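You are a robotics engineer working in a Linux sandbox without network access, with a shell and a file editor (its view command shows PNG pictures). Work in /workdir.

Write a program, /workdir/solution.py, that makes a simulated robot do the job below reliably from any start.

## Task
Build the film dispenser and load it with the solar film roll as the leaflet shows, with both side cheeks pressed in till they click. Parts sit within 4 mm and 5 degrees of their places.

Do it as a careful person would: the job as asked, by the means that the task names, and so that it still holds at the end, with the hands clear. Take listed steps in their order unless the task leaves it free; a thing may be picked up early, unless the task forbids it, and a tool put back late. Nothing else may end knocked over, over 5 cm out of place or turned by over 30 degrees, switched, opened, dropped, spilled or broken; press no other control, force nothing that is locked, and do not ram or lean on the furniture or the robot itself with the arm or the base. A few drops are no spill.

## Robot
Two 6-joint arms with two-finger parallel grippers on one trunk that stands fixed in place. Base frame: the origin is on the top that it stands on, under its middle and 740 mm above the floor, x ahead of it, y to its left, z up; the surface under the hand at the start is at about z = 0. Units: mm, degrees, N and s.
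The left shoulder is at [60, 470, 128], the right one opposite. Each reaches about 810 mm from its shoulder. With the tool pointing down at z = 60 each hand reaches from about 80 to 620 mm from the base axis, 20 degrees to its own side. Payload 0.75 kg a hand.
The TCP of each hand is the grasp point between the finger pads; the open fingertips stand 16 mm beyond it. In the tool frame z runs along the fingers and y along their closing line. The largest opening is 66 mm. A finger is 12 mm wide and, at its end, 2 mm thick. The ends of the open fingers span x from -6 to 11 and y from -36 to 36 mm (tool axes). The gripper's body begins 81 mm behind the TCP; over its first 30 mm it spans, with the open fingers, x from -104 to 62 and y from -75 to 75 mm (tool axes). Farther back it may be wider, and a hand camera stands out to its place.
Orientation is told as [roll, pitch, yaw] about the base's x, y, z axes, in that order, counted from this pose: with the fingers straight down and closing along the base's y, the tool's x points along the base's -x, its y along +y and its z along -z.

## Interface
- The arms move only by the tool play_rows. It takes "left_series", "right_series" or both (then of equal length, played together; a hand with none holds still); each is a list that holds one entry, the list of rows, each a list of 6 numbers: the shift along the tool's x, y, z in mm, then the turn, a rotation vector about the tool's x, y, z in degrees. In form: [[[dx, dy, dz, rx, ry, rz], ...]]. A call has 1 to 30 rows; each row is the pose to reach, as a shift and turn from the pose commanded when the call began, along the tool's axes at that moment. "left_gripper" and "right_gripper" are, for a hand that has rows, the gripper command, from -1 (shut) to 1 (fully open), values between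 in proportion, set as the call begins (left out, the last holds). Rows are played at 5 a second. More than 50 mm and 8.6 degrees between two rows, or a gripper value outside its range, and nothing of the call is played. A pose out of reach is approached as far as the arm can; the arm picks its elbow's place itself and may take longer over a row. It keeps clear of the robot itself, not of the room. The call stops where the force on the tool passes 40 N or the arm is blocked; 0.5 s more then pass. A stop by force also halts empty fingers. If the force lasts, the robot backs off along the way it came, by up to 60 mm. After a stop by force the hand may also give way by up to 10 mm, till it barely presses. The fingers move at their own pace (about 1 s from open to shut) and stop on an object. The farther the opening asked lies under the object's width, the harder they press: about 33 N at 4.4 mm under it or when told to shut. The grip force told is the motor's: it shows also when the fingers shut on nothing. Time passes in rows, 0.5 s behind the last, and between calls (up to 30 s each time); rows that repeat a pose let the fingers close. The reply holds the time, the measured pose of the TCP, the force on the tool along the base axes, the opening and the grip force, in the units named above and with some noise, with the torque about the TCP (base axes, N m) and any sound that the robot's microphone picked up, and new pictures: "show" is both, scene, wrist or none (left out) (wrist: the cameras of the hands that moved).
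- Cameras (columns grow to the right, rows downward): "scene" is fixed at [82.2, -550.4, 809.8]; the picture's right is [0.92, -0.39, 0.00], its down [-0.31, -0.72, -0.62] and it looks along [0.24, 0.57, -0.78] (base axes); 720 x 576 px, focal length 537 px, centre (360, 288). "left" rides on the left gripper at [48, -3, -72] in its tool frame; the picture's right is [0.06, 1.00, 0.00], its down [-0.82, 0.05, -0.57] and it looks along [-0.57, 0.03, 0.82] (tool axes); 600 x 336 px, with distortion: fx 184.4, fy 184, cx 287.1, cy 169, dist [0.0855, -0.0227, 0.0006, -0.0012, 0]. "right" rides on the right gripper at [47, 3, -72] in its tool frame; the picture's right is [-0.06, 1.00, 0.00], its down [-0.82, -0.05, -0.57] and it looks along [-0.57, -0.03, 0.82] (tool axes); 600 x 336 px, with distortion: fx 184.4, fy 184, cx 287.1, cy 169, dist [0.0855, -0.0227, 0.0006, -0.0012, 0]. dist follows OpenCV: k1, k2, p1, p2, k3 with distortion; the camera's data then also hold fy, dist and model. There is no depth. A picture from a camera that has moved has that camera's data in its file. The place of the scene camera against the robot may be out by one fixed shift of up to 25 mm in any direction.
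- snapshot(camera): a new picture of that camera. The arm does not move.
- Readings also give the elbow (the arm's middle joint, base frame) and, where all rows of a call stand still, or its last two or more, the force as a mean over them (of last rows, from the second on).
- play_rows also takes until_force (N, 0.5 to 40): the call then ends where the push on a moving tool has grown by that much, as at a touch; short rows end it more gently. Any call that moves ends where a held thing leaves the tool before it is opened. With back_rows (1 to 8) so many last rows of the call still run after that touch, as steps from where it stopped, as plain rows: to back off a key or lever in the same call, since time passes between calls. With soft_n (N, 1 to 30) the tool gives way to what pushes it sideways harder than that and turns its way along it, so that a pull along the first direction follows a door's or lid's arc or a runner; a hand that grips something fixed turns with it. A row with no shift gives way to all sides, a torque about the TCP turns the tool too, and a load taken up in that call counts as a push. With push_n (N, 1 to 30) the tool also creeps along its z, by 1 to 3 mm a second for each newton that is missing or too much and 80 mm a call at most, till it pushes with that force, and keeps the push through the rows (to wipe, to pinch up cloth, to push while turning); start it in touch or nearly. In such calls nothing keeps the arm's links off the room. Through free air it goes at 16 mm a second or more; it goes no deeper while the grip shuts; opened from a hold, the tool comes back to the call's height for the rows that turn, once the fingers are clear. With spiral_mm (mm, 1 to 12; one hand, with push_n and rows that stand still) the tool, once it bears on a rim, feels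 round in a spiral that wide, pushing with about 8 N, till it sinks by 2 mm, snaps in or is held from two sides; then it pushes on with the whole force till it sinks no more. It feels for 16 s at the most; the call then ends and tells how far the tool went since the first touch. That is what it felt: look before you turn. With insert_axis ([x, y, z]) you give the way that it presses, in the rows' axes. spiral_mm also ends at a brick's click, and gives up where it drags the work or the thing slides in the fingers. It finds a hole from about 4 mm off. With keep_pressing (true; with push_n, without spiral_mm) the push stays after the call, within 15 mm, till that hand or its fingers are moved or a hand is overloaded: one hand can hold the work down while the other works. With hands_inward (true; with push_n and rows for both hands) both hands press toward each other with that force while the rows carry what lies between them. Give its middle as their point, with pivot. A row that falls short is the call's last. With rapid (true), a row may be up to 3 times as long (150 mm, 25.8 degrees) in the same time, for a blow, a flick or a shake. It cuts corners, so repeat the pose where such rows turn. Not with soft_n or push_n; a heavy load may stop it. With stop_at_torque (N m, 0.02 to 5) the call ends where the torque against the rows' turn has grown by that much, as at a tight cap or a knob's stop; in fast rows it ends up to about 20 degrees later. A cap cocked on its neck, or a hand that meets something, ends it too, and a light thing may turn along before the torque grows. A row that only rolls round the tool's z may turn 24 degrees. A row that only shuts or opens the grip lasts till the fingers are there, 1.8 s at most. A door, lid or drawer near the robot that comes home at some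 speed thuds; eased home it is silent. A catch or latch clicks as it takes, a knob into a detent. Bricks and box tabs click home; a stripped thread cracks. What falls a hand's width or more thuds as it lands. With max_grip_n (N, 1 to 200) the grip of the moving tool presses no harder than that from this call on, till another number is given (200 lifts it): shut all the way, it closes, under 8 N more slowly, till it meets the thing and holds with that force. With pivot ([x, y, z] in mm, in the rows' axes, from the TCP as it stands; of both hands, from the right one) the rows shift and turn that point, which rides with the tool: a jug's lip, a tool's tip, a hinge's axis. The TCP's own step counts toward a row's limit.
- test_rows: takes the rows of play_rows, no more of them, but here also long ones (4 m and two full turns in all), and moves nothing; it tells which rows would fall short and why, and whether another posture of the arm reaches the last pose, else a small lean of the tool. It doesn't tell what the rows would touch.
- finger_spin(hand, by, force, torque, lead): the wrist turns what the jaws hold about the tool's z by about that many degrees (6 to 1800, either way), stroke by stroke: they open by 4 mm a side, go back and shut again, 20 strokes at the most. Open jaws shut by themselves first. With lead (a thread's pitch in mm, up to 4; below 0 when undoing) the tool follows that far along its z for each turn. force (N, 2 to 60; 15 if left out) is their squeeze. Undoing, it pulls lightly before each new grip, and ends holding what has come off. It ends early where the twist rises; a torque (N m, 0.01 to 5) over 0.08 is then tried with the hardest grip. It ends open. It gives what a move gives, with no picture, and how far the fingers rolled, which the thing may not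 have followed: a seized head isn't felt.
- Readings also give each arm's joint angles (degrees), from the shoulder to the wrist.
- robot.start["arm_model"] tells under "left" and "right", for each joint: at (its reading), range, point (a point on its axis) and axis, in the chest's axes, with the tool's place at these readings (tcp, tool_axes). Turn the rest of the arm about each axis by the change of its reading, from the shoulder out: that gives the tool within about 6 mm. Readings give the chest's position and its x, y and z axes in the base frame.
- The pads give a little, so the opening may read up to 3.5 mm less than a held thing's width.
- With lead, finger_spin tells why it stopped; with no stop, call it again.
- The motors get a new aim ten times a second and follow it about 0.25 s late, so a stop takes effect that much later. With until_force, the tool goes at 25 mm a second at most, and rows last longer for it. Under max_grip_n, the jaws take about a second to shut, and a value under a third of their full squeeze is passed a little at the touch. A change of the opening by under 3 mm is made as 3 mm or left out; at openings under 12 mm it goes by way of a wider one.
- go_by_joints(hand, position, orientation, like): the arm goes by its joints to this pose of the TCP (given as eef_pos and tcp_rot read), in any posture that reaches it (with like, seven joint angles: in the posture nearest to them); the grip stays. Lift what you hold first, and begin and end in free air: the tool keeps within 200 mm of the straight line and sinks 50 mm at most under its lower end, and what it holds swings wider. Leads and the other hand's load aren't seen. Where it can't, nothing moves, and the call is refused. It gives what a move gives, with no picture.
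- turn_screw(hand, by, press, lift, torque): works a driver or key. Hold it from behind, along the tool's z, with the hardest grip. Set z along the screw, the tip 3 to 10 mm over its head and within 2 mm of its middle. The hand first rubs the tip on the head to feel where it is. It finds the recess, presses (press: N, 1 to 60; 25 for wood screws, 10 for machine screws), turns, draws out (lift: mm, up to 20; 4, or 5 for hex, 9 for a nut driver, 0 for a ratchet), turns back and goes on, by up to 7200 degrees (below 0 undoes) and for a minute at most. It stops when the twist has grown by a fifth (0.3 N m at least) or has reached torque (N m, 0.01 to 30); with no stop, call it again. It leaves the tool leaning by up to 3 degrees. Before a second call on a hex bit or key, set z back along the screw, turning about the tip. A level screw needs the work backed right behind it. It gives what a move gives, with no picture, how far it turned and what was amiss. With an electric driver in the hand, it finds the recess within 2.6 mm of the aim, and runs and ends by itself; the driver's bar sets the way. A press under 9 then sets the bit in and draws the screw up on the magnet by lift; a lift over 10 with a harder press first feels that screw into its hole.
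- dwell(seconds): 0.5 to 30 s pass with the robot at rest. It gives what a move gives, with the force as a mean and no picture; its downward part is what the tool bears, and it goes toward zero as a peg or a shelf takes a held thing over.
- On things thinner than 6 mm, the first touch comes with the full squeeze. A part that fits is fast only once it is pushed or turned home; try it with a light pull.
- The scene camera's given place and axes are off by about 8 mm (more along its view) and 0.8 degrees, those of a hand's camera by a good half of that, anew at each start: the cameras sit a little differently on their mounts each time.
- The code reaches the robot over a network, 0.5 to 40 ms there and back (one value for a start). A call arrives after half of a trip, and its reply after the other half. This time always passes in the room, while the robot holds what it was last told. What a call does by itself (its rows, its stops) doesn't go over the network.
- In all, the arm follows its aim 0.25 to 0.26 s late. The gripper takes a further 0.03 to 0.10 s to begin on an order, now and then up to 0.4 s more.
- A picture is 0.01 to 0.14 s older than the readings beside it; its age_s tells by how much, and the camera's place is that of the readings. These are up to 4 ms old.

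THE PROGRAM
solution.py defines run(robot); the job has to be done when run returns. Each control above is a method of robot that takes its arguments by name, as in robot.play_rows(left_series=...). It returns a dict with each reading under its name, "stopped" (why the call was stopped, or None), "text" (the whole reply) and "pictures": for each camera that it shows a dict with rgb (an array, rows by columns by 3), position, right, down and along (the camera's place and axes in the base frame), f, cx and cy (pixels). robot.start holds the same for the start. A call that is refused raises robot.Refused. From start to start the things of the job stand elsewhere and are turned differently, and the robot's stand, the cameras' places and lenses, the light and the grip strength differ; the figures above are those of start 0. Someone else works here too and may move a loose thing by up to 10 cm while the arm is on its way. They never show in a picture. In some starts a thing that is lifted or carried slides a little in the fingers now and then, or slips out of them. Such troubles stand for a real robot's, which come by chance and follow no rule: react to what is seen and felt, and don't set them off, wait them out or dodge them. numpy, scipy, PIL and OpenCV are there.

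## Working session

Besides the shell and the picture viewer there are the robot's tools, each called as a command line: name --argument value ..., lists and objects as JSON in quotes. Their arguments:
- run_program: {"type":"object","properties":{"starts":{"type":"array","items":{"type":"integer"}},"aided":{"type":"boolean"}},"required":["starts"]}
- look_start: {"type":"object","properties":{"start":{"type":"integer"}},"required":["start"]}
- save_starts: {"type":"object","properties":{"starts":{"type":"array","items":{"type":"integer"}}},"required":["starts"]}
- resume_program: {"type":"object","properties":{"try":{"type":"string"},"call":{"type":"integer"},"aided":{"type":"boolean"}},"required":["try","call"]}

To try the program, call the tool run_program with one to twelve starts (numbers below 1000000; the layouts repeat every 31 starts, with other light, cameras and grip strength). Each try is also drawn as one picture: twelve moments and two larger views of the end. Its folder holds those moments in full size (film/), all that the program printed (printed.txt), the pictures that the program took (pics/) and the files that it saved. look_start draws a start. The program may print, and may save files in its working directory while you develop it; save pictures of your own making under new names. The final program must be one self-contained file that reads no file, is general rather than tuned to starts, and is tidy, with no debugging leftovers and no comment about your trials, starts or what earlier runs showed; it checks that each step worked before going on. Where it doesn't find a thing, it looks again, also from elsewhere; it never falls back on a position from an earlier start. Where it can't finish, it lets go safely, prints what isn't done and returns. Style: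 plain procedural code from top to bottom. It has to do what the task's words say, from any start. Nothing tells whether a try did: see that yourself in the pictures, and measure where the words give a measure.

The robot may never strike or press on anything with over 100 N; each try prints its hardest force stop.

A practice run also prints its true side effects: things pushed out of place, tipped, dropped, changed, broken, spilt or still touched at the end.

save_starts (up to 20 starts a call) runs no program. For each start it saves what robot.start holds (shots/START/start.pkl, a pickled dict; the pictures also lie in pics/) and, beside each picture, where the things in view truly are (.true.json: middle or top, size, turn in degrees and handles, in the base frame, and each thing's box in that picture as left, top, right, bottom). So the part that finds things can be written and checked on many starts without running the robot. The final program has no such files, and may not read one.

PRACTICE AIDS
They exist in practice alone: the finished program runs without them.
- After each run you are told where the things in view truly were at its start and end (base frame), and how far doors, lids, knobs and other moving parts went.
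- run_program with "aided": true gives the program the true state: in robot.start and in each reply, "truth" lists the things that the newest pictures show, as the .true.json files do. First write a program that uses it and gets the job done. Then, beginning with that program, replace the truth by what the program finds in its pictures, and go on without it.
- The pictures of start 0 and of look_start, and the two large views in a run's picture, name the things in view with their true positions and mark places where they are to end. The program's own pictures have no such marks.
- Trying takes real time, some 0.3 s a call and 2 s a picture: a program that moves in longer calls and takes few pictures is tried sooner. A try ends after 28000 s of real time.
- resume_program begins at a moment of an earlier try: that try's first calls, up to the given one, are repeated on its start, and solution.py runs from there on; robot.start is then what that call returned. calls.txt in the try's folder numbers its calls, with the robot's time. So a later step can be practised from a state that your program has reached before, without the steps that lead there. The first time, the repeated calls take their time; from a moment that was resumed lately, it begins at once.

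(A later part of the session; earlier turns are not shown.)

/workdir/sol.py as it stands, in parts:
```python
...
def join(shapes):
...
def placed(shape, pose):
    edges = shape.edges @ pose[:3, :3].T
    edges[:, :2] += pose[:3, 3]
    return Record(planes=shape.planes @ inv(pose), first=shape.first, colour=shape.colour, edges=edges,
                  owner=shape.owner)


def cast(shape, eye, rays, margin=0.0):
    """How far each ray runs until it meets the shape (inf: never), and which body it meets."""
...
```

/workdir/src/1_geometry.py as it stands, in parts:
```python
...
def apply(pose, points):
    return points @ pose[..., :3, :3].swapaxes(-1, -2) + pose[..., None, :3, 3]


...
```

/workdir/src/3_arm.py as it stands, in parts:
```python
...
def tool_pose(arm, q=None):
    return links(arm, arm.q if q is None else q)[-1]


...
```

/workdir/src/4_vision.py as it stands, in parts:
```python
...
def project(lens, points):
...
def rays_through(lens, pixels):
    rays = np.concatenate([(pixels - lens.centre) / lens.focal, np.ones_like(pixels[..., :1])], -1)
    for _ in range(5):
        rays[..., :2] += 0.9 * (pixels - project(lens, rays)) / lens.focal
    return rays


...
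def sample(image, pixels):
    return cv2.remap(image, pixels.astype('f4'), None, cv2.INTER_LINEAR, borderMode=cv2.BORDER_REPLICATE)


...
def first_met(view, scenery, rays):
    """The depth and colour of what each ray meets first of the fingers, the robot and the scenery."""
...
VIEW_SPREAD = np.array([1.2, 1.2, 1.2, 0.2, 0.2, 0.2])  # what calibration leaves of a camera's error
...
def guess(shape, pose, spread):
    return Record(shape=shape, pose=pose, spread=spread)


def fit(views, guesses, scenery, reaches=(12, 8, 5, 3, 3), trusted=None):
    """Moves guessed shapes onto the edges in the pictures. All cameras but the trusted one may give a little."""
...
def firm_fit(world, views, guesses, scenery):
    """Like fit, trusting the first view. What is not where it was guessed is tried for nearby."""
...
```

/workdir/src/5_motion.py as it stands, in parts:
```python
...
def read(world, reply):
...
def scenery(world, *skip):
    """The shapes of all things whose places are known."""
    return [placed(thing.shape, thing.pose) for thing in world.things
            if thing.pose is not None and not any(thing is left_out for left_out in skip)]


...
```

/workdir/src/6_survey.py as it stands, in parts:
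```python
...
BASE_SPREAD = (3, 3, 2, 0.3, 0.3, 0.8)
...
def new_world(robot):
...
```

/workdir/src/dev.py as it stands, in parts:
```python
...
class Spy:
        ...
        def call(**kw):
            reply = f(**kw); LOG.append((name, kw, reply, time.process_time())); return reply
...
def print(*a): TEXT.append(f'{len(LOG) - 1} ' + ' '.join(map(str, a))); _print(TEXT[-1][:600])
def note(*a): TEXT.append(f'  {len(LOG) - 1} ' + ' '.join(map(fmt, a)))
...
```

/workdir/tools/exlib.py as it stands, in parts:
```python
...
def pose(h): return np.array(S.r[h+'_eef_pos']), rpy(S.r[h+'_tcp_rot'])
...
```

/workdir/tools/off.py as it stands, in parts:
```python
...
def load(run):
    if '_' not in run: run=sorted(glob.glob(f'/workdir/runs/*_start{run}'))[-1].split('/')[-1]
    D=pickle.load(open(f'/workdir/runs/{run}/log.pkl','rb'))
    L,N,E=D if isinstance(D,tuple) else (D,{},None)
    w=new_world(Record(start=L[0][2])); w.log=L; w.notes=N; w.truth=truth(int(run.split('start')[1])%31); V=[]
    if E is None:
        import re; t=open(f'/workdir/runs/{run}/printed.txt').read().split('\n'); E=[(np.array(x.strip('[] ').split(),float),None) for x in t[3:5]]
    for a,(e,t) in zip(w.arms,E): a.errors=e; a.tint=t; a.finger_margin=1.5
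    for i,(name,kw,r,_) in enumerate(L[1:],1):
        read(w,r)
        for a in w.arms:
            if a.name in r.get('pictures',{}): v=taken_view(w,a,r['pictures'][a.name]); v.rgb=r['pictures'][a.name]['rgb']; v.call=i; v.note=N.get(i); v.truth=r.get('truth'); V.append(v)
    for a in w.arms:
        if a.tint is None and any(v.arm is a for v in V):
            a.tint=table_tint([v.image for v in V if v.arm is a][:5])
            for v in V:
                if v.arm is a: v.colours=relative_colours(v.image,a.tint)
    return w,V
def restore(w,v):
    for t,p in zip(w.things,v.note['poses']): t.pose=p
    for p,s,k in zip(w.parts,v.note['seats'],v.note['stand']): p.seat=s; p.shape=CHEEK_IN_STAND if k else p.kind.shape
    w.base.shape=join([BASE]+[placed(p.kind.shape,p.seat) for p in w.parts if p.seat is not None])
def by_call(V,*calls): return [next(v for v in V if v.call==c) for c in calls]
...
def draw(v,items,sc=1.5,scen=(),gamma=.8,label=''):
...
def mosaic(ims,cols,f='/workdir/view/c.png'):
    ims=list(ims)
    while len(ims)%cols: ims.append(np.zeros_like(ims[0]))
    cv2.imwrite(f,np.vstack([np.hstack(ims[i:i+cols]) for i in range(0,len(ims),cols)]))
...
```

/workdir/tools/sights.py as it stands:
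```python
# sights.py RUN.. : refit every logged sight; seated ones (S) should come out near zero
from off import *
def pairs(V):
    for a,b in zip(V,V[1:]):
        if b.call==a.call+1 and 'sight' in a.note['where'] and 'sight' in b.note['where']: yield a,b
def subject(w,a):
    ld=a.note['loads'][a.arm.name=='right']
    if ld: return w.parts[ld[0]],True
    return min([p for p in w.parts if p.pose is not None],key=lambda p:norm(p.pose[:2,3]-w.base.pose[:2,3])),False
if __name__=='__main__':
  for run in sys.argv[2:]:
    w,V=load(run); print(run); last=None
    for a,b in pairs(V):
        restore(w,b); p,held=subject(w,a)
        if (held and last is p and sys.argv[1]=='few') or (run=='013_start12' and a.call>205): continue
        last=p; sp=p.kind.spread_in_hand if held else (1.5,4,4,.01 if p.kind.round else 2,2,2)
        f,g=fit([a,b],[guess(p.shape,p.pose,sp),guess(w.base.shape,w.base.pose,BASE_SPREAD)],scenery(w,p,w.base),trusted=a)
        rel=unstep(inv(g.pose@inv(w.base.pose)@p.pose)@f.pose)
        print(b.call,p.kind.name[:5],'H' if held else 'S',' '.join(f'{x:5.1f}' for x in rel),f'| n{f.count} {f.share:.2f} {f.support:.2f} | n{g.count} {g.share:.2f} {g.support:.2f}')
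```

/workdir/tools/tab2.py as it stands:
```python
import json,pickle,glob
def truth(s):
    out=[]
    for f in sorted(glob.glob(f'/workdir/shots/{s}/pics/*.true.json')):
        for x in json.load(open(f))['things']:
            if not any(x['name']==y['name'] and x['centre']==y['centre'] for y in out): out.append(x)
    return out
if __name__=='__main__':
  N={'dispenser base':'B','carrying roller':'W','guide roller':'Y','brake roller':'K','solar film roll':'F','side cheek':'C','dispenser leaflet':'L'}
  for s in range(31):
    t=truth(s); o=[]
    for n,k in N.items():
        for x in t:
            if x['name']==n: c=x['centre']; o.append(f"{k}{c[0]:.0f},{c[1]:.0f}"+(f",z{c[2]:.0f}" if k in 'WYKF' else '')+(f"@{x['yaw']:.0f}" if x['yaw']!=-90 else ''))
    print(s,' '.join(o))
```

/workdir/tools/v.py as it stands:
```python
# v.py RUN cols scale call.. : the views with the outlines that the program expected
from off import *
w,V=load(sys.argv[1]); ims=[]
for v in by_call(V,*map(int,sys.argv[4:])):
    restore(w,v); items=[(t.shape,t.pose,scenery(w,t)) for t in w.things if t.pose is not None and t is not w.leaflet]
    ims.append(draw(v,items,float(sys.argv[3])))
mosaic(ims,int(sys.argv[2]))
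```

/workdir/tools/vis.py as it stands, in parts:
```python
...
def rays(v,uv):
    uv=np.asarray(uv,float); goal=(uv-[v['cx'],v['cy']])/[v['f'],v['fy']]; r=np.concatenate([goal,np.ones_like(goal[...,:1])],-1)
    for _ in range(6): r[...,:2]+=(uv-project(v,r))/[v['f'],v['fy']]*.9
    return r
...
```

```bash
cd /workdir/tools; cat > tr.py <<'E'
# tr.py RUN lo hi arm : trace of the calibrated tool pose per call
from off import *
w,V=load(sys.argv[1]); a=w.arms[sys.argv[4]=='r']
for i in range(int(sys.argv[2]),int(sys.argv[3])+1):
    n,kw,r,_=w.log[i]; read(w,r); k=[x for x in kw if 'series' in x][0]; T=tool_pose(a)
    print(i,k[0],len(kw[k][0]),f"t{r['time']:.0f}",'last row',np.round(kw[k][0][-1][:3],1),'at',T[:3,3].round(1),'z',T[:3,2].round(2),'q',a.q.round(),'F',np.round(r[a.name+'_wrist_force']),f'w{a.width:.0f}',r['stopped'] or '',*[l for l in r['text'].splitlines() if l.startswith('heard')])
E
python3 tr.py 014_start30 181 188 l; python3 v.py 014_start30 2 1.2 66 182
```

```text
181 l 4 t456 last row [ 0.5 -0.6  0.3] at [508.8 273.4  90.4] z [ 0.02  0.5  -0.86] q [ -34.   41.   60.   26.   96. -122.] F [ 3. -2.  0.] w66 
182 l 1 t457 last row [-0.  0. -0.] at [508.8 273.4  90.4] z [ 0.02  0.5  -0.86] q [ -34.   41.   60.   26.   96. -122.] F [ 6. -3.  1.] w66 
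183 l 7 t459 last row [-0.  0. -0.] at [508.7 273.4  90.5] z [ 0.02  0.5  -0.86] q [ -34.   40.   60.   25.   96. -122.] F [ 5. -4.  0.] w42 
184 l 6 t461 last row [17.8 -0.  24.2] at [507.7 270.9  61. ] z [ 0.02  0.5  -0.87] q [ -34.   42.   63.   25.   92. -125.] F [ 3. -2.  0.] w42 
185 l 7 t463 last row [10.4 -0.3 17.4] at [509.  270.3  40.4] z [ 0.02  0.5  -0.87] q [ -34.   44.   64.   25.   89. -125.] F [-1. -1. -1.] w42 
186 l 7 t465 last row [10.4 -0.4 17.4] at [510.5 268.4  36.9] z [ 0.04  0.5  -0.86] q [ -34.   44.   65.   26.   88. -125.] F [-4.  1. 13.] w43 
187 l 7 t468 last row [ 0. -0.  0.] at [510.2 268.2  36.9] z [ 0.04  0.5  -0.87] q [ -34.   44.   65.   26.   88. -125.] F [ 0.  1. -1.] w51 
188 l 10 t470 last row [ -7.2  -1.  -85.6] at [508.6 232.8  96.7] z [ 0.04  0.5  -0.87] q [ -37.   45.   50.   26.  101. -122.] F [ 7. -5.  1.] w51 
```

View /workdir/view/c.png

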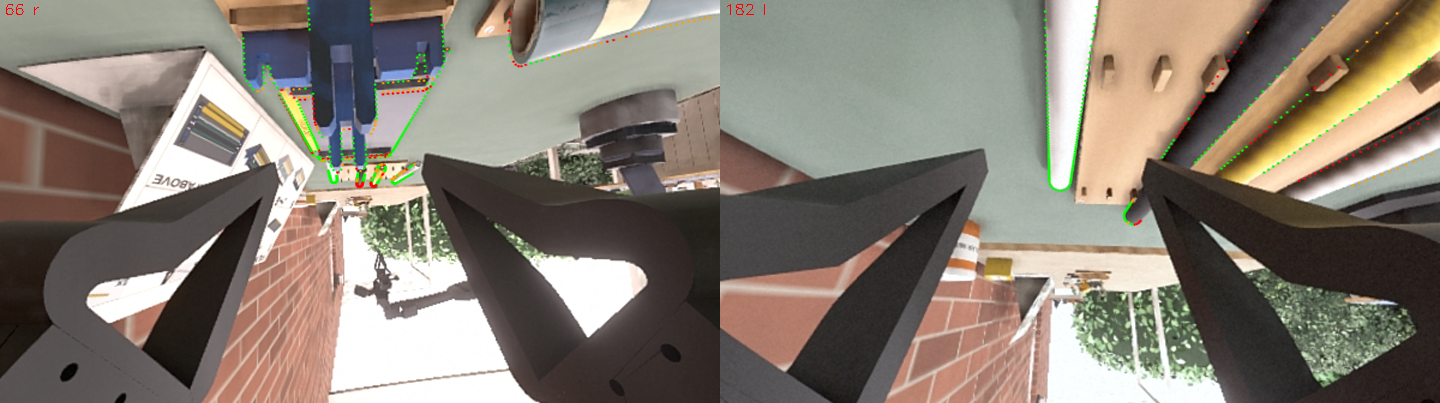

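```bash
cd /workdir; python3 tools/tab2.py | sed 's/ L.*//' ; awk '$1>=165 && $1<=436' runs/014_start5/notes.txt | cut -c1-130 | grep -v " miss\|locate" | head -64
```

```text
0 B275,-67@173 W218,287,z11@-92 W423,300,z20 Y313,300,z20 K368,300,z20 F178,-311,z34@160 C405,-275 C405,-345
1 B369,-68@-86 W151,168,z11@-116 W581,291,z11@-104 Y363,250,z20 K418,250,z20 F295,-380,z36 C455,-325 C455,-395
2 B334,-65@20 W146,220,z11@-58 W473,250,z20 Y363,250,z20 K418,250,z20 F295,-380,z36 C455,-325 C455,-395
3 B210,1@88 W208,350,z20 W373,350,z20 Y263,350,z20 K445,310,z11@-91 F121,-264,z34@7 C355,-225 C355,-295
4 B374,-94@-96 W154,234,z11@99 W473,250,z20 Y363,250,z20 K418,250,z20 F512,-472,z27@-9 C455,-325 C455,-395
5 B363,-103@-84 W184,156,z11@93 W547,282,z11@101 Y363,250,z20 K418,250,z20 F126,-153,z27@108 C455,-325 C455,-395
6 B412,-75@-86 W193,128,z11@-76 W522,305,z16@71 Y363,250,z20 K418,250,z20 F197,-350,z33@175 C455,-325 C455,-395
7 B297,-133@161 W258,200,z20 W423,200,z20 Y313,200,z20 K368,200,z20 F245,-430,z36 C405,-375 C405,-445
8 B331,-12@-93 W113,101,z11@-93 W471,116,z11@85 Y313,300,z20 K500,301,z17@0 F40,-211,z27@-81 C405,-275 C405,-345
9 B305,-125@3 W91,190,z11@-93 W551,275,z11@91 Y307,3,z11@179 K368,200,z20 F245,-430,z36 C405,-375 C405,-445
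10 B328,-116@172 W104,244,z11@-113 W528,222,z11@-89 Y363,250,z20 K418,250,z20 F199,-334,z33@167 C455,-325 C455,-395
11 B234,-96@173 W100,174,z11@-84 W423,200,z20 Y313,200,z20 K368,200,z20 F301,-284,z27@8 C405,-375 C405,-445
12 B260,-44@-163 W108,220,z11@150 W552,391,z11 Y313,300,z20 K368,300,z20 F425,-446,z27@-6 C405,-275 C405,-345
13 B246,-91@-60 W97,263,z16@144 W373,250,z20 Y263,250,z20 K318,250,z20 F365,-512,z27@177 C355,-325 C355,-395
14 B241,-30@87 W258,300,z20 W523,336,z16@-134 Y314,398,z20@-93 K368,300,z20 F172,-314,z34@-24 C405,-275 C405,-345
15 B298,-184@-7 W172,144,z11@-78 W491,260,z11@-86 Y313,200,z20 K368,200,z20 F245,-430,z36 C405,-375 C405,-445
16 B321,-77@-76 W54,219,z11@78 W423,250,z20 Y313,250,z20 K368,250,z20 F163,-346,z33@-7 C405,-325 C405,-395
17 B269,-50@-170 W308,250,z20 W473,250,z20 Y103,200,z11@127 K418,250,z20 F266,-350,z36@-5 C455,-325 C456,-395
18 B309,-25@-176 W175,219,z11@-118 W473,250,z20 Y363,250,z20 K418,250,z20 F202,-346,z33@172 C455,-325 C455,-395
19 B250,-70@4 W147,229,z11@110 W474,224,z11@90 Y313,250,z20 K368,250,z20 F340,-531,z27@4 C405,-325 C405,-395
20 B338,-128@-86 W71,222,z11@74 W423,200,z20 Y174,-164,z11@94 K368,200,z20 F245,-430,z36 C405,-375 C405,-445
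21 B255,-68@11 W120,231,z11@-91 W423,300,z20 Y487,142,z11@-92 K368,300,z20 F151,-294,z33@-41 C405,-275 C405,-345
22 B256,-196@-173 W129,153,z11@99 W423,200,z20 Y313,200,z20 K368,200,z20 F292,-586,z27@179 C405,-375 C405,-445
23 B308,116@-85 W12,200,z11@-40 W487,508,z11@95 Y263,450,z20 K318,450,z20 F195,-180,z36 C355,-125 C355,-195
24 B402,-114@108 W308,250,z20 W473,250,z20 Y363,250,z20 K126,146,z11@110 F115,-302,z27@-19 C455,-325 C455,-395
25 B317,-20 W156,283,z16@-13 W462,218,z11@82 Y148,79,z11@-71 K368,300,z20 F152,-192,z27@-179 C405,-275 C405,-345
26 B326,-50@4 W61,205,z11@48 W493,352,z11@105 Y313,300,z20 K368,300,z20 F432,-439,z27@7 C405,-275 C405,-345
27 B327,-70@34 W158,247,z11@62 W564,284,z16@-131 Y363,250,z20 K418,250,z20 F295,-380,z36 C455,-325 C455,-395
28 B351,-106@-88 W308,250,z20 W532,282,z16@-63 Y185,287,z11@-105 K418,250,z20 F153,-265,z27@35 C455,-325 C455,-395
29 B322,-70@-87 W180,265,z11@87 W473,250,z20 Y492,-60,z11@-95 K418,250,z20 F295,-380,z36 C455,-325 C455,-395
30 B443,-27@90 W265,377,z11@85 W508,277,z11@88 Y363,350,z20 K418,350,z20 F221,-280,z34@18 C455,-225 C455,-295
  165 lifted 42.6 0.4 0.4 -0.0 -1.0 -0.1 n108 sh0.86 sup0.89 sd 9.1 0.1 1.0
  165 grip 42.6 0.4 0.4 -0.0 -1.0 -0.1
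  172 part -0.1 0.0 0.5 0.0 -0.1 0.0 n200 sh0.91 sup0.57 sd 0.2 0.1 0.4
  172 base 0.4 -0.0 0.6 -0.0 -0.3 -0.2 n317 sh0.77 sup0.69 sd 0.6 0.2 0.3
  178 part 0.1 -0.0 -0.3 0.0 0.2 -0.0 n195 sh0.90 sup0.60 sd 0.2 0.1 0.4
  178 base 0.1 0.1 0.7 -0.0 -0.3 -0.1 n317 sh0.78 sup0.72 sd 0.6 0.2 0.3
  184 part 15.4 -0.0 -1.0 -0.0 0.4 -0.0 n190 sh0.94 sup0.05 sd 0.9 0.1 0.5
  184 base -0.1 0.0 -0.0 0.0 0.0 -0.0 n223 sh0.74 sup0.16 sd 0.3 0.3 0.4
184 While fitting the carrying roller: the base is not where it was.
  206 part -1.0 0.2 -5.6 -0.0 5.0 -0.1 n199 sh0.85 sup0.71 sd 0.2 0.1 0.5
  206 base 0.8 -0.1 0.1 -0.0 -0.1 -0.0 n206 sh0.77 sup0.71 sd 0.6 0.4 0.9
  212 part 0.3 -0.3 -0.1 -0.0 0.2 -0.1 n204 sh0.86 sup0.69 sd 0.3 0.1 0.4
  212 base 0.0 0.3 0.1 -0.0 -0.1 0.1 n215 sh0.77 sup0.70 sd 0.6 0.4 0.9
  218 part 2.7 -0.1 -0.0 -0.0 0.2 -0.1 n169 sh0.91 sup0.31 sd 0.4 0.1 0.4
  218 base 0.1 -0.0 -0.1 -0.0 -0.0 0.0 n282 sh0.70 sup0.41 sd 0.3 0.2 0.2
  220 in -0.2 0.5 4.6 
  225 part 0.8 -0.1 1.9 -0.0 -0.5 -0.2 n168 sh0.96 sup0.87 sd 1.2 0.2 0.5
  225 base 1.6 -0.2 0.7 0.1 -0.2 -0.0 n389 sh0.78 sup0.71 sd 0.7 0.1 0.3
  225 seated -0.7 0.2 1.2 -0.1 -0.3 -0.1
  229 PLAN carrying roller left 21 lean/slide/rolls 30 0 0 0 
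  232 above 3.7 -0.9 0.0 0.0 -0.3 0.0 n112 sh1.00 sup1.00 sd 3.1 0.1 1.3
  240 shut 21.1 0.3 1.6 -1.7 -0.2 0.2 0.1
  242 lifted -0.9 0.0 0.1 0.0 -0.1 -0.0 n43 sh0.98 sup0.51 sd 0.5 0.4 1.4
  242 grip 52.0 0.3 -1.3 -0.0 -0.2 -0.1
  248 part 0.8 0.3 -2.5 -0.0 1.5 0.4 n134 sh0.69 sup0.54 sd 1.2 0.2 1.0
  248 base -0.8 1.1 1.3 0.1 -0.2 -0.1 n412 sh0.74 sup0.65 sd 1.1 0.1 0.4
  254 part 0.1 -0.3 -0.7 -0.0 -0.3 -0.1 n133 sh0.70 sup0.49 sd 1.1 0.2 1.0
  254 base -0.8 0.0 1.2 0.1 -0.1 -0.0 n417 sh0.73 sup0.65 sd 1.0 0.1 0.4
  260 part -1.8 0.4 -2.4 -0.0 2.5 0.0 n126 sh0.72 sup0.46 sd 0.5 0.1 0.9
  260 base -0.0 -0.3 0.6 -0.1 -0.2 0.1 n345 sh0.79 sup0.92 sd 0.3 0.2 0.6
  266 part -1.2 -0.0 -1.0 -0.0 1.1 0.0 n117 sh0.73 sup0.54 sd 0.6 0.1 0.8
  266 base 0.2 -0.1 1.1 -0.1 -0.2 0.0 n338 sh0.78 sup0.81 sd 0.2 0.2 0.6
  272 part -0.8 0.0 -0.1 -0.0 0.1 0.0 n125 sh0.77 sup0.37 sd 0.5 0.1 0.8
  272 base -0.2 0.3 1.5 -0.1 -0.1 0.0 n337 sh0.77 sup0.90 sd 0.2 0.1 0.3
  278 part -0.6 -0.0 0.1 0.0 0.0 -0.0 n138 sh0.83 sup0.10 sd 0.8 0.1 0.6
  278 base -0.2 -0.3 1.0 -0.1 -0.2 0.0 n334 sh0.75 sup0.92 sd 0.3 0.2 0.6
278 While fitting the carrying roller: the carrying roller cannot be made out in the hand.
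  289 part -11.5 0.2 -0.0 -0.0 0.0 -0.1 n156 sh0.81 sup0.16 sd 1.2 0.2 0.4
  289 base -0.0 0.2 1.0 0.2 0.2 -0.2 n408 sh0.73 sup0.60 sd 0.8 0.1 0.4
289 While fitting the carrying roller: the carrying roller cannot be made out in the hand.
  300 part -3.1 -0.5 -8.9 0.0 6.5 -0.5 n179 sh0.85 sup0.77 sd 1.0 0.1 0.4
  300 base -0.3 0.1 1.1 0.2 -0.0 0.1 n459 sh0.77 sup0.70 sd 0.8 0.1 0.4
  306 part -1.8 0.2 0.1 0.0 -0.0 0.0 n198 sh0.82 sup0.40 sd 0.9 0.1 0.3
  306 base 0.0 -0.1 0.9 0.0 0.0 0.0 n407 sh0.79 sup0.63 sd 0.8 0.1 0.4
  312 part -2.1 -0.3 -0.1 0.0 0.0 -0.1 n197 sh0.83 sup0.40 sd 1.0 0.1 0.3
  312 base 0.2 0.0 0.8 0.1 -0.0 -0.1 n380 sh0.79 sup0.65 sd 0.8 0.1 0.4
  318 part -1.5 -0.3 -1.1 0.0 1.2 -0.1 n166 sh0.85 sup0.73 sd 0.7 0.1 0.3
  318 base -0.1 -0.6 0.3 0.1 -0.2 0.1 n358 sh0.78 sup0.85 sd 0.3 0.3 0.7
  324 part -0.9 0.4 -0.6 0.0 1.4 0.1 n171 sh0.86 sup0.75 sd 0.7 0.1 0.3
  324 base -0.2 -0.2 0.4 0.1 -0.2 0.0 n352 sh0.77 sup0.85 sd 0.3 0.3 0.7
  330 part -0.8 -0.2 -2.0 0.0 1.8 -0.0 n187 sh0.89 sup0.74 sd 1.3 0.1 0.3
  330 base -0.2 0.3 0.4 0.1 -0.1 0.0 n369 sh0.78 sup0.88 sd 0.3 0.3 0.7
330 While fitting the carrying roller: the left hand cannot reach there.
  354 PLAN carrying roller left 21 lean/slide/rolls 30 0 0 0 
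  357 above 2.3 -1.2 0.2 0.0 -0.1 -0.2 n112 sh1.00 sup1.00 sd 3.1 0.1 1.4
  362 shut 21.1 -0.3 0.3 -0.9 -0.0 -0.1 0.1
  364 lifted 0.8 -0.1 0.2 -0.0 0.0 0.0 n44 sh1.00 sup1.00 sd 17.0 0.1 0.4
  364 grip -74.6 0.0 -1.6 0.0 -0.3 0.0
  370 part -0.5 -0.0 0.0 -0.0 -0.1 -0.0 n149 sh0.76 sup0.08 sd 0.9 0.1 0.4
  370 base 0.3 1.1 1.5 0.3 -0.1 -0.0 n418 sh0.85 sup0.81 sd 0.3 0.2 0.4
370 While fitting the carrying roller: the carrying roller cannot be made out in the hand.
373 While fitting the carrying roller: the left hand cannot bring the carrying roller to its seat.
373 While fitting the carrying roller: the left hand cannot bring the carrying roller to its seat.
  393 PLAN carrying roller left 21 lean/slide/rolls 30 0 0 0 
```

```bash
cd /workdir/tools; cat > ih.py <<'E'
# ih.py RUN : believed vs true place of the held part (in the part's believed axes) at each picture
from off import *
N={'side cheek':'side cheek','film roll':'solar film roll'}
def true_of(v,p):
    c=[t for t in v.truth or [] if t['name']==N.get(p.kind.name,p.kind.name)]
    if not c: return None
    return min(c,key=lambda t:norm(np.array(t['centre'])-p.pose[:3,3]))
if __name__=='__main__':
  w,V=load(sys.argv[1]); lo,hi=map(int,sys.argv[2:4]) if len(sys.argv)>2 else (0,9999)
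  for v in V:
    if not lo<=v.call<=hi: continue
    ld=v.note['loads'][v.arm.name=='right']
    if not ld: continue
    restore(w,v); p=w.parts[ld[0]]; t=true_of(v,p)
    if not t: continue
    c=np.array(t['centre']); tool=tool_pose(v.arm,v.reading+v.arm.errors[:6])
    print(v.call,p.kind.name[:5],v.note['where'][1][:5],'true in tool',apply(inv(tool),c[None])[0].round(1),'believed',(ld[1]@[0,0,-12*(not p.kind.round),1])[:3].round(1),'true',c,t['yaw'],t['tilt'],t['foot_top_z'])
E
python3 ih.py 014_start5 160 436; python3 v.py 014_start5 3 .85 165 171 172 183 184 242 247 248 364
```

```text
165 carry take true in tool [-54.7  -4.2  35.1] believed [ 2.3  0.  10.4] true [179. 216.  79.] 93.0 33 [64.0, 94.0]
171 carry sight true in tool [-51.   -4.   42.4] believed [-36.3   0.4  28.4] true [387. -80. 144.] 97.0 46 [122.0, 167.0]
177 carry sight true in tool [-51.   -3.4  42.5] believed [-54.8   0.2  42.7] true [ 388. -100.  150.] 97.0 46 [134.0, 166.0]
183 carry sight true in tool [-50.9  -3.   42.6] believed [-54.8   0.2  42.9] true [388. -99.  68.] 97.0 46 [52.0, 84.0]
205 carry sight true in tool [-48.   -3.8  46.2] believed [-54.8   0.2  42.9] true [ 389. -103.  145.] 99.0 65 [120.0, 171.0]
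211 carry sight true in tool [-49.1  -4.1  46.2] believed [-51.3   0.4  47.4] true [ 390. -100.  150.] 97.0 65 [135.0, 165.0]
217 carry sight true in tool [-49.   -3.3  46.1] believed [-51.5   0.1  47.6] true [ 386. -101.   68.] 97.0 66 [53.0, 82.0]
242 carry take true in tool [-5.3  1.7 15.6] believed [-0.4  0.  10.6] true [548. 284.  78.] 101.0 21 [63.0, 94.0]
247 carry sight true in tool [-2.8  1.  19.9] believed [-44.9   0.3  37.6] true [339. -57. 150.] 97.0 63 [134.0, 166.0]
253 carry sight true in tool [-3.   0.9 20.8] believed [-44.4   0.6  40.1] true [339. -57. 151.] 96.0 63 [135.0, 167.0]
259 carry sight true in tool [-2.3  1.1 20.5] believed [-44.1   0.3  40.8] true [339. -58.  74.] 99.0 63 [57.0, 91.0]
265 carry sight true in tool [-1.8  0.7 20.5] believed [-41.4   0.7  42. ] true [337. -57.  68.] 97.0 63 [51.0, 85.0]
271 carry sight true in tool [-1.9  0.5 20.8] believed [-39.7   0.7  42.2] true [340. -57.  68.] 100.0 64 [47.0, 90.0]
277 carry sight true in tool [-0.8  1.5 22. ] believed [-35.7   1.4  44.4] true [342. -60.  72.] 100.0 65 [51.0, 93.0]
288 carry sight true in tool [ 0.6  1.1 24.6] believed [-35.7   1.4  44.4] true [344. -59. 143.] 101.0 65 [115.0, 171.0]
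299 carry sight true in tool [ 0.9  0.7 23.9] believed [-35.7   1.4  44.4] true [344. -60. 144.] 101.0 65 [116.0, 173.0]
305 carry sight true in tool [ 0.7  1.1 24.7] believed [-27.8   0.9  49.5] true [340. -63. 152.] 97.0 65 [137.0, 167.0]
311 carry sight true in tool [ 0.5  1.2 23.9] believed [-26.6   1.1  48.2] true [339. -65. 151.] 97.0 64 [136.0, 165.0]
317 carry sight true in tool [ 1.3  1.4 24.1] believed [-25.    0.7  46.7] true [339. -67.  70.] 98.0 64 [53.0, 87.0]
323 carry sight true in tool [ 1.   1.3 23.9] believed [-23.2   0.5  46.5] true [339. -68.  70.] 98.0 65 [53.0, 87.0]
329 carry sight true in tool [ 1.7  1.1 25.4] believed [-22.1   0.8  46.3] true [340. -69.  69.] 98.0 64 [52.0, 87.0]
364 carry take true in tool [-3.7  0.9 14.3] believed [0.4 0.  9.9] true [551. 280.  78.] 101.0 22 [64.0, 93.0]
369 carry sight true in tool [-2.5  0.  15.3] believed [ 65.7   0.  -26.1] true [ 353. -182.  156.] 97.0 70 [141.0, 171.0]
405 carry take true in tool [-4.6  1.2 11.1] believed [-1.1  0.   6.9] true [553. 276.  76.] 101.0 23 [61.0, 91.0]
410 carry sight true in tool [-2.8  1.5 14.5] believed [-1.1  0.   6.9] true [ 341. -107.  151.] 97.0 20 [136.0, 167.0]
416 carry sight true in tool [-2.5  1.  14.1] believed [ 1.2  0.2 11.2] true [ 345. -104.  147.] 97.0 20 [132.0, 162.0]
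422 carry sight true in tool [-2.3  1.  14.4] believed [ 0.8  0.2 11.9] true [ 345. -105.   73.] 96.0 20 [59.0, 87.0]
428 carry sight true in tool [-2.5  1.3 14.7] believed [-1.2  0.3 12.7] true [ 344. -104.   70.] 96.0 20 [56.0, 85.0]
```

View /workdir/view/c.png

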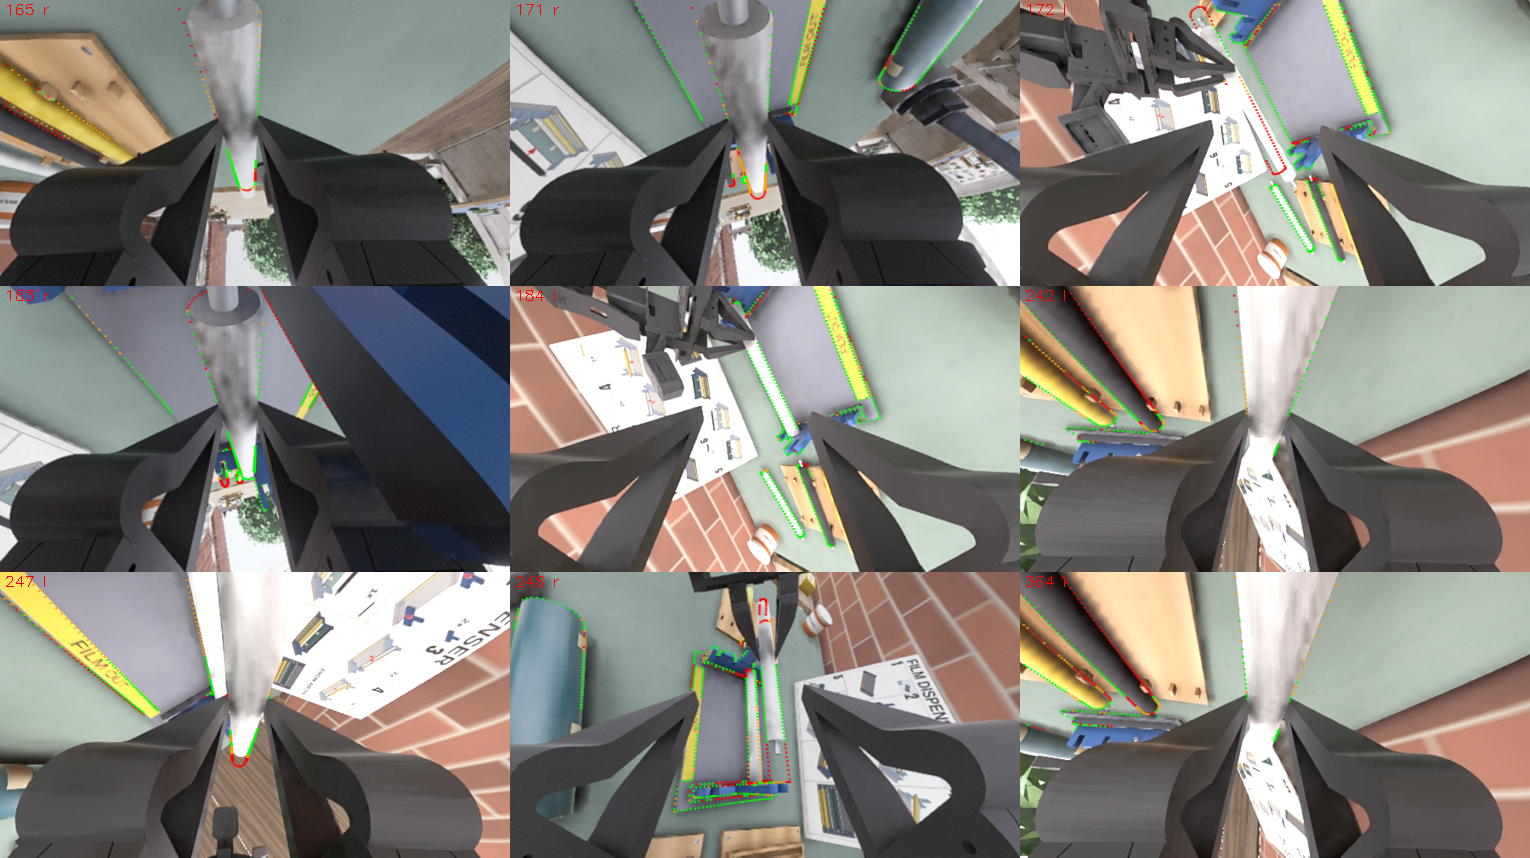

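```bash
cd /workdir/tools; cat > mv.py <<'E'
# mv.py RUN lo hi name : when did the logged truth of a thing change
from off import *
w,V=load(sys.argv[1]); last=None
for i in range(int(sys.argv[2]),min(int(sys.argv[3])+1,len(w.log))):
    n,kw,r,_=w.log[i]; read(w,r); k=[x for x in kw if 'series' in x][0]; a=w.arms[k[0]=='r']
    t=[(x['centre'],x['yaw']) for x in r.get('truth') or [] if sys.argv[4] in x['name']]
    print(i,k[0],f"t{r['time']:.0f}",tool_pose(a)[:3,3].round(),f'w{a.width:.0f}','PIC'*bool(r.get('pictures')),t if t!=last else ''); last=t
E
python3 mv.py 014_start5 152 166 carrying; grep -n "PLAN" ../runs/014_start5/notes.txt | head -4;  awk '$1>=152 && $1<=165' ../runs/014_start5/notes.txt | cut -c1-130
```

```text
152 r t385 [ 360. -470.  308.] w66  [([184.0, 156.0, 11.0], 93.0), ([547.0, 282.0, 11.0], 101.0)]
153 r t389 [321. -65. 232.] w66  
154 r t393 [184. 154.  86.] w66  
155 r t394 [182. 155.  92.] w66  
156 r t395 [181. 156.  87.] w66  
157 r t396 [181. 156.  87.] w66 PIC 
158 r t398 [181. 155.  86.] w42  
159 r t400 [181. 150.  57.] w42  [([173.0, 215.0, 11.0], 94.0), ([547.0, 282.0, 11.0], 101.0)]
160 r t401 [180. 151.  57.] w42  
161 r t403 [179. 151.  39.] w42  
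162 r t405 [180. 151.  20.] w42  
163 r t407 [179. 152.  20.] w21  [([179.0, 217.0, 12.0], 93.0), ([547.0, 282.0, 11.0], 101.0)]
164 r t410 [178. 152.  88.] w21  [([178.0, 216.0, 79.0], 93.0), ([547.0, 282.0, 11.0], 101.0)]
165 r t411 [178. 151.  88.] w21 PIC [([179.0, 216.0, 79.0], 93.0), ([547.0, 282.0, 11.0], 101.0)]
166 r t414 [244. -86. 241.] w21  [([241.0, -29.0, 213.0], 97.0), ([547.0, 282.0, 11.0], 101.0)]
10:  64 PLAN side cheek right 10 lean/slide/rolls 15 0 0 0 
37:  111 PLAN side cheek right 0 lean/slide/rolls 0 0 0 0 
58:  152 PLAN carrying roller right 18 lean/slide/rolls 25 0 0 0 
86:  229 PLAN carrying roller left 21 lean/slide/rolls 30 0 0 0 
  152 PLAN carrying roller right 18 lean/slide/rolls 25 0 0 0 
  157 above -4.2 1.2 -0.8 -0.0 0.3 -0.2 n112 sh1.00 sup1.00 sd 2.9 0.1 1.4
  163 shut 21.1 -2.2 0.9 -1.4 -0.3 -0.5 -0.1
  165 lifted 42.6 0.4 0.4 -0.0 -1.0 -0.1 n108 sh0.86 sup0.89 sd 9.1 0.1 1.0
  165 grip 42.6 0.4 0.4 -0.0 -1.0 -0.1
```

```bash
cd /workdir/tools; cat > moves.py <<'E'
# moves.py RUN.. : things that moved while no hand held them (aided runs)
from off import *
import pickle
for run in sys.argv[1:]:
    L,N,E=pickle.load(open(f'/workdir/runs/{run}/log.pkl','rb')); w=new_world(Record(start=L[0][2])); known=[]
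    for a,(e,t) in zip(w.arms,E): a.errors=e
    prev=None
    for i,(n,kw,r,_) in enumerate(L):
        read(w,r); tcp=[tool_pose(a)[:3,3] for a in w.arms]; T=r.get('truth') or []
        fresh=[t for t in T if not any(k['name']==t['name'] and norm(np.subtract(k['centre'],t['centre']))<4 and abs((k['yaw']-t['yaw']+90)%180-90)<4 for k in known)]
        for t in fresh:
            old=[k for k in known if k['name']==t['name'] and not any(u['name']==k['name'] and norm(np.subtract(k['centre'],u['centre']))<4 and u is not t for u in T)]
            n_all=2 if t['name'] in('side cheek','carrying roller') else 1
            if sum(k['name']==t['name'] for k in known)<n_all: known.append(t); continue
            if not old: continue
            k=min(old,key=lambda k:norm(np.subtract(k['centre'],t['centre']))); known.remove(k); known.append(t)
            d=[norm(p-t['centre']) for p in tcp]; j=int(np.argmin(d))
            held=any(norm(p-t['centre'])<110 and (18<a.width<28 or 47<a.width<53.5) for p,a in zip(tcp,w.arms))
            if not held: print(run,i,t['name'],k['centre'],k['yaw'],'->',t['centre'],t['yaw'],'tcp dist before/after',round(min(norm(p-k['centre']) for p in prev)),round(min(norm(p-k['centre']) for p in tcp)))
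        prev=tcp
E
python3 moves.py $(cd ../runs; ls -d 014*)
```

```text
014_start5 159 carrying roller [184.0, 156.0, 11.0] 93.0 -> [173.0, 215.0, 11.0] 94.0 tcp dist before/after 75 46
```

```bash
cd /workdir/tools; cat > t4.py <<'E'
from off import *
for run,calls in (('014_start12',(76,80,130,136)),('014_start0',(79,104)),('014_start2',(144,148,154)),('014_start5',None),('014_start30',None)):
  w,V=load(run)
  vs=by_call(V,*calls) if calls else [v for v in V if v.note['loads'][v.arm.name=='right'] and v.note['loads'][v.arm.name=='right'][0]<2][1::3]
  for v in vs:
    restore(w,v); p=w.parts[v.note['loads'][v.arm.name=='right'][0]]; s=inv(v.camera)@p.pose; side=np.sign(inv(s)[0,3])*5
    P=np.array([[side,y,z-72] for y,z in((-65,12),(0,10),(65,12),(0,50),(9,105))]); px=project(v.lens,apply(s,P))
    print(run,v.call,' | '.join(' '.join(f'{x:5.2f}' for x in c) for c in sample(v.colours,px[None])[0]))
E
python3 t4.py
```

```text
014_start12 76 -0.32  0.54 -0.52 | -0.35  0.57 -0.52 | -0.19  0.50 -0.47 | -0.38  0.59 -0.58 | -0.19  0.46 -1.15
014_start12 80 -0.30  0.54 -0.56 | -0.30  0.56 -0.63 | -0.24  0.53 -0.52 | -0.38  0.58 -0.61 | -0.18  0.46 -1.12
014_start12 130  0.07  0.25 -0.80 | -0.01  0.32 -0.93 | -0.04  0.35 -0.89 | -0.10  0.42 -0.94 | -0.13  0.37 -1.28
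014_start12 136  0.03  0.29 -0.83 | -0.01  0.32 -0.93 | -0.02  0.32 -0.87 | -0.08  0.40 -0.97 | -0.12  0.38 -1.26
014_start0 79  0.04  0.08 -0.78 |  0.05  0.11 -1.01 |  0.03  0.10 -0.92 |  0.04  0.08 -1.01 |  0.10  0.08 -1.21
014_start0 104  0.06  0.12 -0.90 |  0.05  0.12 -1.13 |  0.04  0.12 -1.00 |  0.02  0.11 -1.12 |  0.09  0.07 -1.20
014_start2 144 -0.24  0.43 -0.32 | -0.19  0.43 -0.33 | -0.26  0.44 -0.27 | -0.27  0.49 -0.38 | -0.34  0.52 -0.93
014_start2 148 -0.23  0.47 -0.40 | -0.23  0.48 -0.36 | -0.25  0.48 -0.32 | -0.30  0.52 -0.43 | -0.30  0.50 -1.00
014_start2 154 -0.23  0.47 -0.36 | -0.22  0.45 -0.39 | -0.24  0.48 -0.33 | -0.30  0.49 -0.45 | -0.31  0.47 -1.00
014_start5 78 -0.26  0.51 -0.72 | -0.29  0.58 -0.78 | -0.18  0.51 -0.63 | -0.32  0.58 -0.84 | -0.07  0.45 -1.33
014_start5 94 -0.20  0.51 -0.82 | -0.25  0.55 -0.88 | -0.13  0.50 -0.77 | -0.31  0.58 -0.85 | -0.10  0.43 -1.33
014_start5 135 -0.06  0.43 -0.54 | -0.23  0.54 -0.58 | -0.20  0.52 -0.51 | -0.28  0.56 -0.57 | -0.33  0.58 -0.72
014_start30 109 -0.05  0.41 -0.97 | -0.20  0.47 -1.22 | -0.34  0.52 -0.97 | -0.04  0.33 -1.43 | -0.05  0.43 -1.05
014_start30 125 -0.05  0.39 -1.00 | -0.18  0.45 -1.31 | -0.31  0.53 -1.08 |  0.04  0.23 -1.58 | -0.03  0.41 -1.02
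014_start30 162 -0.02  0.39 -0.68 | -0.04  0.38 -0.66 | -0.05  0.35 -0.64 | -0.05  0.45 -0.73 | -0.15  0.51 -1.07
```

```bash
cd /workdir/tools; cat > sg.py <<'E'
# sg.py RUN scale call.. : refit of the sight that ends at each call, drawn in both views
from sights import *
w,V=load(sys.argv[1]); ims=[]; sc=float(sys.argv[2])
for c in map(int,sys.argv[3:]):
    a,b=by_call(V,c-1,c); restore(w,b); p,held=subject(w,a); sp=p.kind.spread_in_hand if held else (1.5,4,4,.01 if p.kind.round else 2,2,2)
    S=scenery(w,p,w.base); f,g=firm_fit(w,[a,b],[guess(p.shape,p.pose,sp),guess(w.base.shape,w.base.pose,BASE_SPREAD)],S)
    print(c,f.change,f.count,round(f.share,2),round(f.support,2),'|',g.change,g.count,round(g.share,2),round(g.support,2))
    for v in (a,b):
        cam=v.camera
        if v is b:
            h,=fit([v],[guess(g.shape,g.pose,VIEW_SPREAD*2)],S+[placed(f.shape,f.pose)],(5,3),v); v.camera=g.pose@inv(h.pose)@cam
        im=draw(v,[(f.shape,f.pose,S+[placed(g.shape,g.pose)]),(g.shape,g.pose,S+[placed(f.shape,f.pose)])],sc,gamma=.65)
        u=(project(v.lens,apply(inv(v.camera),f.pose[None,:3,3]))[0]*sc).astype(int); W,H=760,min(520,im.shape[0])
        x=np.clip(u[0]-W//2,0,im.shape[1]-W); y=np.clip(u[1]-H//2,0,im.shape[0]-H); im=im[y:y+H,x:x+W].copy(); cv2.putText(im,str(v.call),(4,14),0,.5,(0,0,255)); ims.append(im)
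mosaic(ims,2)
E
python3 sg.py 014_start2 2.6 149 155
```

```text
149 [-0.47  0.34 -0.15  0.25 -0.06 -0.07] 123 0.61 0.62 | [-0.37  0.11  0.38  0.03  0.08 -0.02] 331 0.74 0.73
155 [-0.19 -1.14 -0.12 -1.97  1.56 -0.25] 146 0.71 0.71 | [-0.05  0.1   0.9   0.08 -0.04  0.06] 287 0.69 0.61
```

View /workdir/view/c.png

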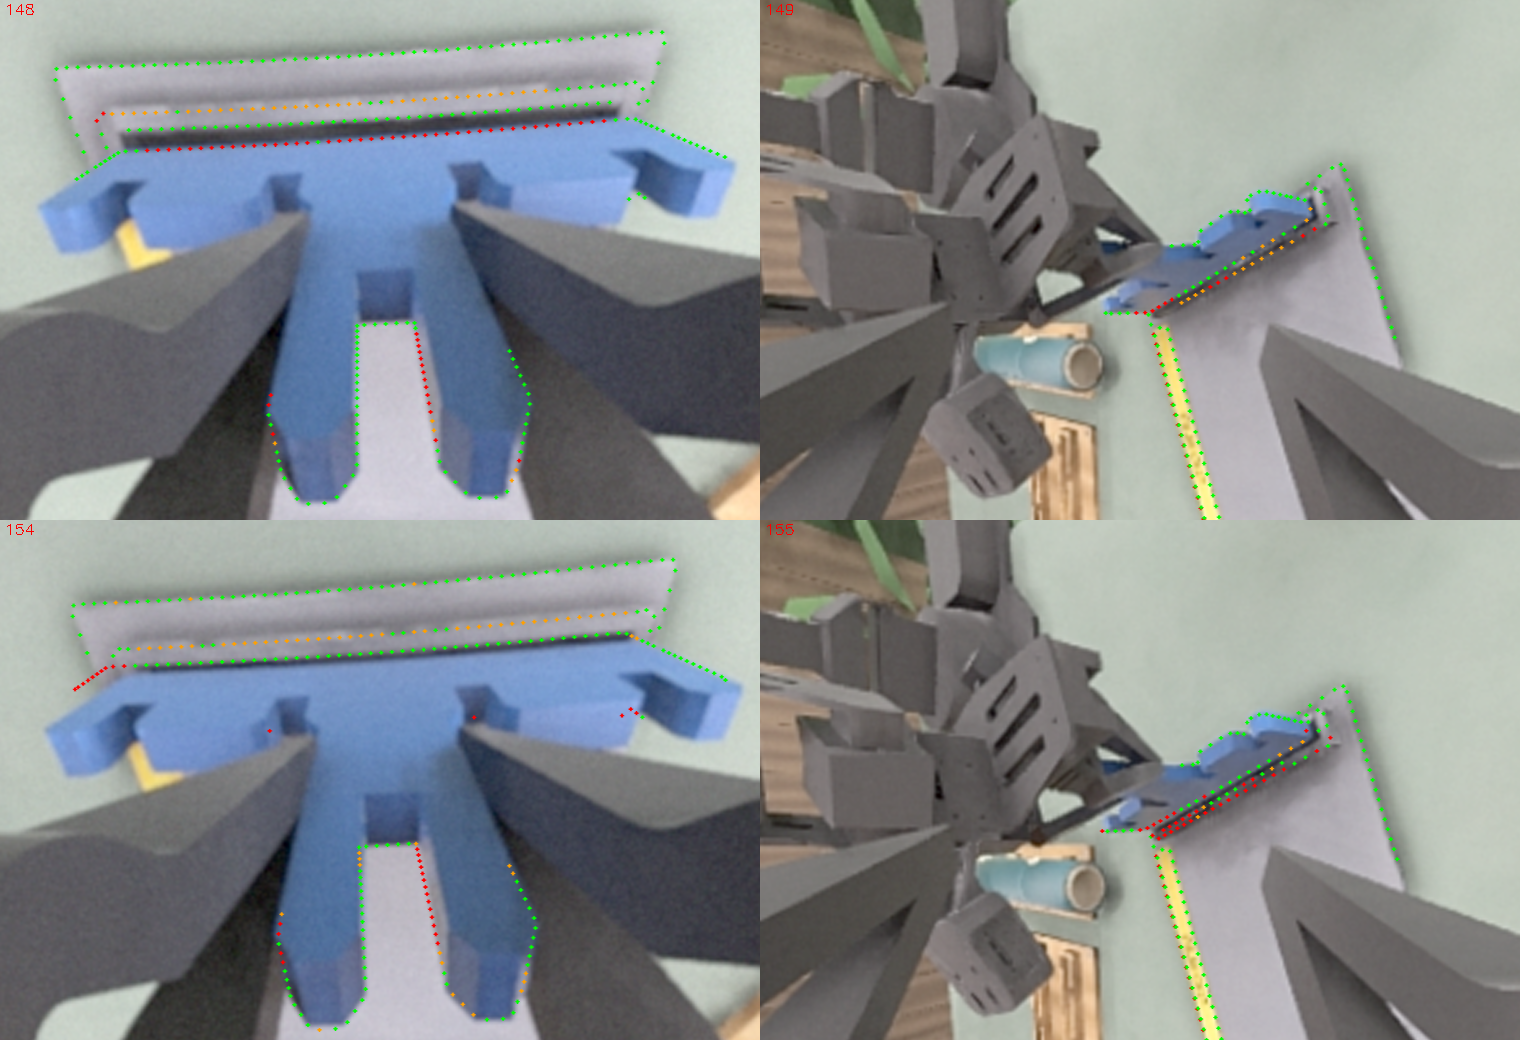

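```bash
cd /workdir/tools; cat > t5.py <<'E'
from sights import *
w,V=load('014_start2'); a,b=by_call(V,148,149); restore(w,b); p,held=subject(w,a)
P=np.array([[[-5,y,50.2-72] for y in (-70,-40,40,70)]])[0]
s=inv(a.camera)@p.pose
for sg in (1,-1):
  q=apply(s,P*(sg,1,1)); rays=q/q[:,2:]
  print(q[:,2],first_met(a,[],rays),first_met(a,scenery(w,p),rays))
  print(cast(a.fingers,a.in_tool[:3,3],rays@a.in_tool[:3,:3].T,a.arm.finger_margin))
print([(t.kind.name,None if t.pose is None else t.pose[:3,3]) for t in w.things])
E
python3 t5.py
```

```text
[105.81 104.88 102.41 101.49] (array([20.47,   inf,   inf, 24.36]), array([6, 7, 7, 6])) (array([ 20.47, 176.53, 172.28,  24.36]), array([6, 0, 0, 6]))
(array([20.47,   inf,   inf, 24.36], dtype=float32), array([1, 0, 0, 4]))
[111.52 110.6  108.13 107.2 ] (array([21.57, 35.82, 42.56, 25.74]), array([6, 6, 6, 6])) (array([21.57, 35.82, 42.56, 25.74]), array([6, 6, 6, 6]))
(array([21.57, 35.82, 42.56, 25.74], dtype=float32), array([1, 1, 3, 4]))
[('base', array([331.06, -66.54,   0.  ])), ('leaflet', array([654.19, -82.31,   1.53])), ('side cheek', None), ('side cheek', array([ 211.  , -105.74,  101.91])), ('carrying roller', array([470.2 , 249.13,  20.67])), ('carrying roller', array([142.65, 219.85,  12.82])), ('guide roller', array([359.95, 249.14,  20.41])), ('film roll', array([ 291.26, -382.66,   36.88])), ('brake roller', array([415.59, 249.59,  19.36]))]
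```

```bash
cd /workdir/tools; cat > t6.py <<'E'
from off import *
ims=[]
for run in ('014_start2','014_start12','014_start0','014_start5','014_start30','013_start15'):
  w,V=load(run); print(run,[a.errors[6:] for a in w.arms])
  for v in [next(v for v in V if v.note and v.note['loads'][v.arm.name=='right'] and 'sight' in v.note['where'])]:
    px=np.stack(np.meshgrid(np.arange(600.),np.arange(336.)),-1); r=rays_through(v.lens,px).reshape(-1,3); im=(255*(v.rgb[...,::-1]/255.)**.6).astype('uint8').copy()
    for m,c in((0,(0,255,0)),(1.5,(0,0,255))):
        d=np.isfinite(cast(v.fingers,v.in_tool[:3,3],r@v.in_tool[:3,:3].T,m)[0]).reshape(336,600).astype('uint8')
        cv2.drawContours(im,cv2.findContours(d,cv2.RETR_LIST,cv2.CHAIN_APPROX_NONE)[0],-1,c,1)
    ims.append(im[60:])
mosaic(ims,2)
E
python3 t6.py
```

```text
014_start2 [array([ 3.88,  4.  , -6.48, -0.03, -0.11,  0.11]), array([-7.34, -4.92, -0.02,  0.17,  0.02,  0.02])]
014_start12 [array([1.3 , 0.88, 1.06, 0.17, 0.18, 0.1 ]), array([ 2.68,  2.35,  1.41, -0.05, -0.06,  0.05])]
014_start0 [array([ 2.18,  0.67, -8.08,  0.02,  0.14,  0.12]), array([ 2.77,  4.29,  2.89,  0.39,  0.15, -0.12])]
014_start5 [array([ 5.58, -0.47,  1.52,  0.08,  0.2 , -0.11]), array([ 1.44,  3.74, -1.64, -0.39, -0.51, -0.05])]
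014_start30 [array([-3.12,  0.53,  0.43, -0.05,  0.08, -0.01]), array([ 1.74, -2.65, -6.31, -0.39,  0.11,  0.02])]
013_start15 [array([-4.88,  0.38,  1.14, -0.04, -0.56,  0.13]), array([-6.8 ,  0.75,  0.68, -0.39, -0.2 , -0.  ])]
```

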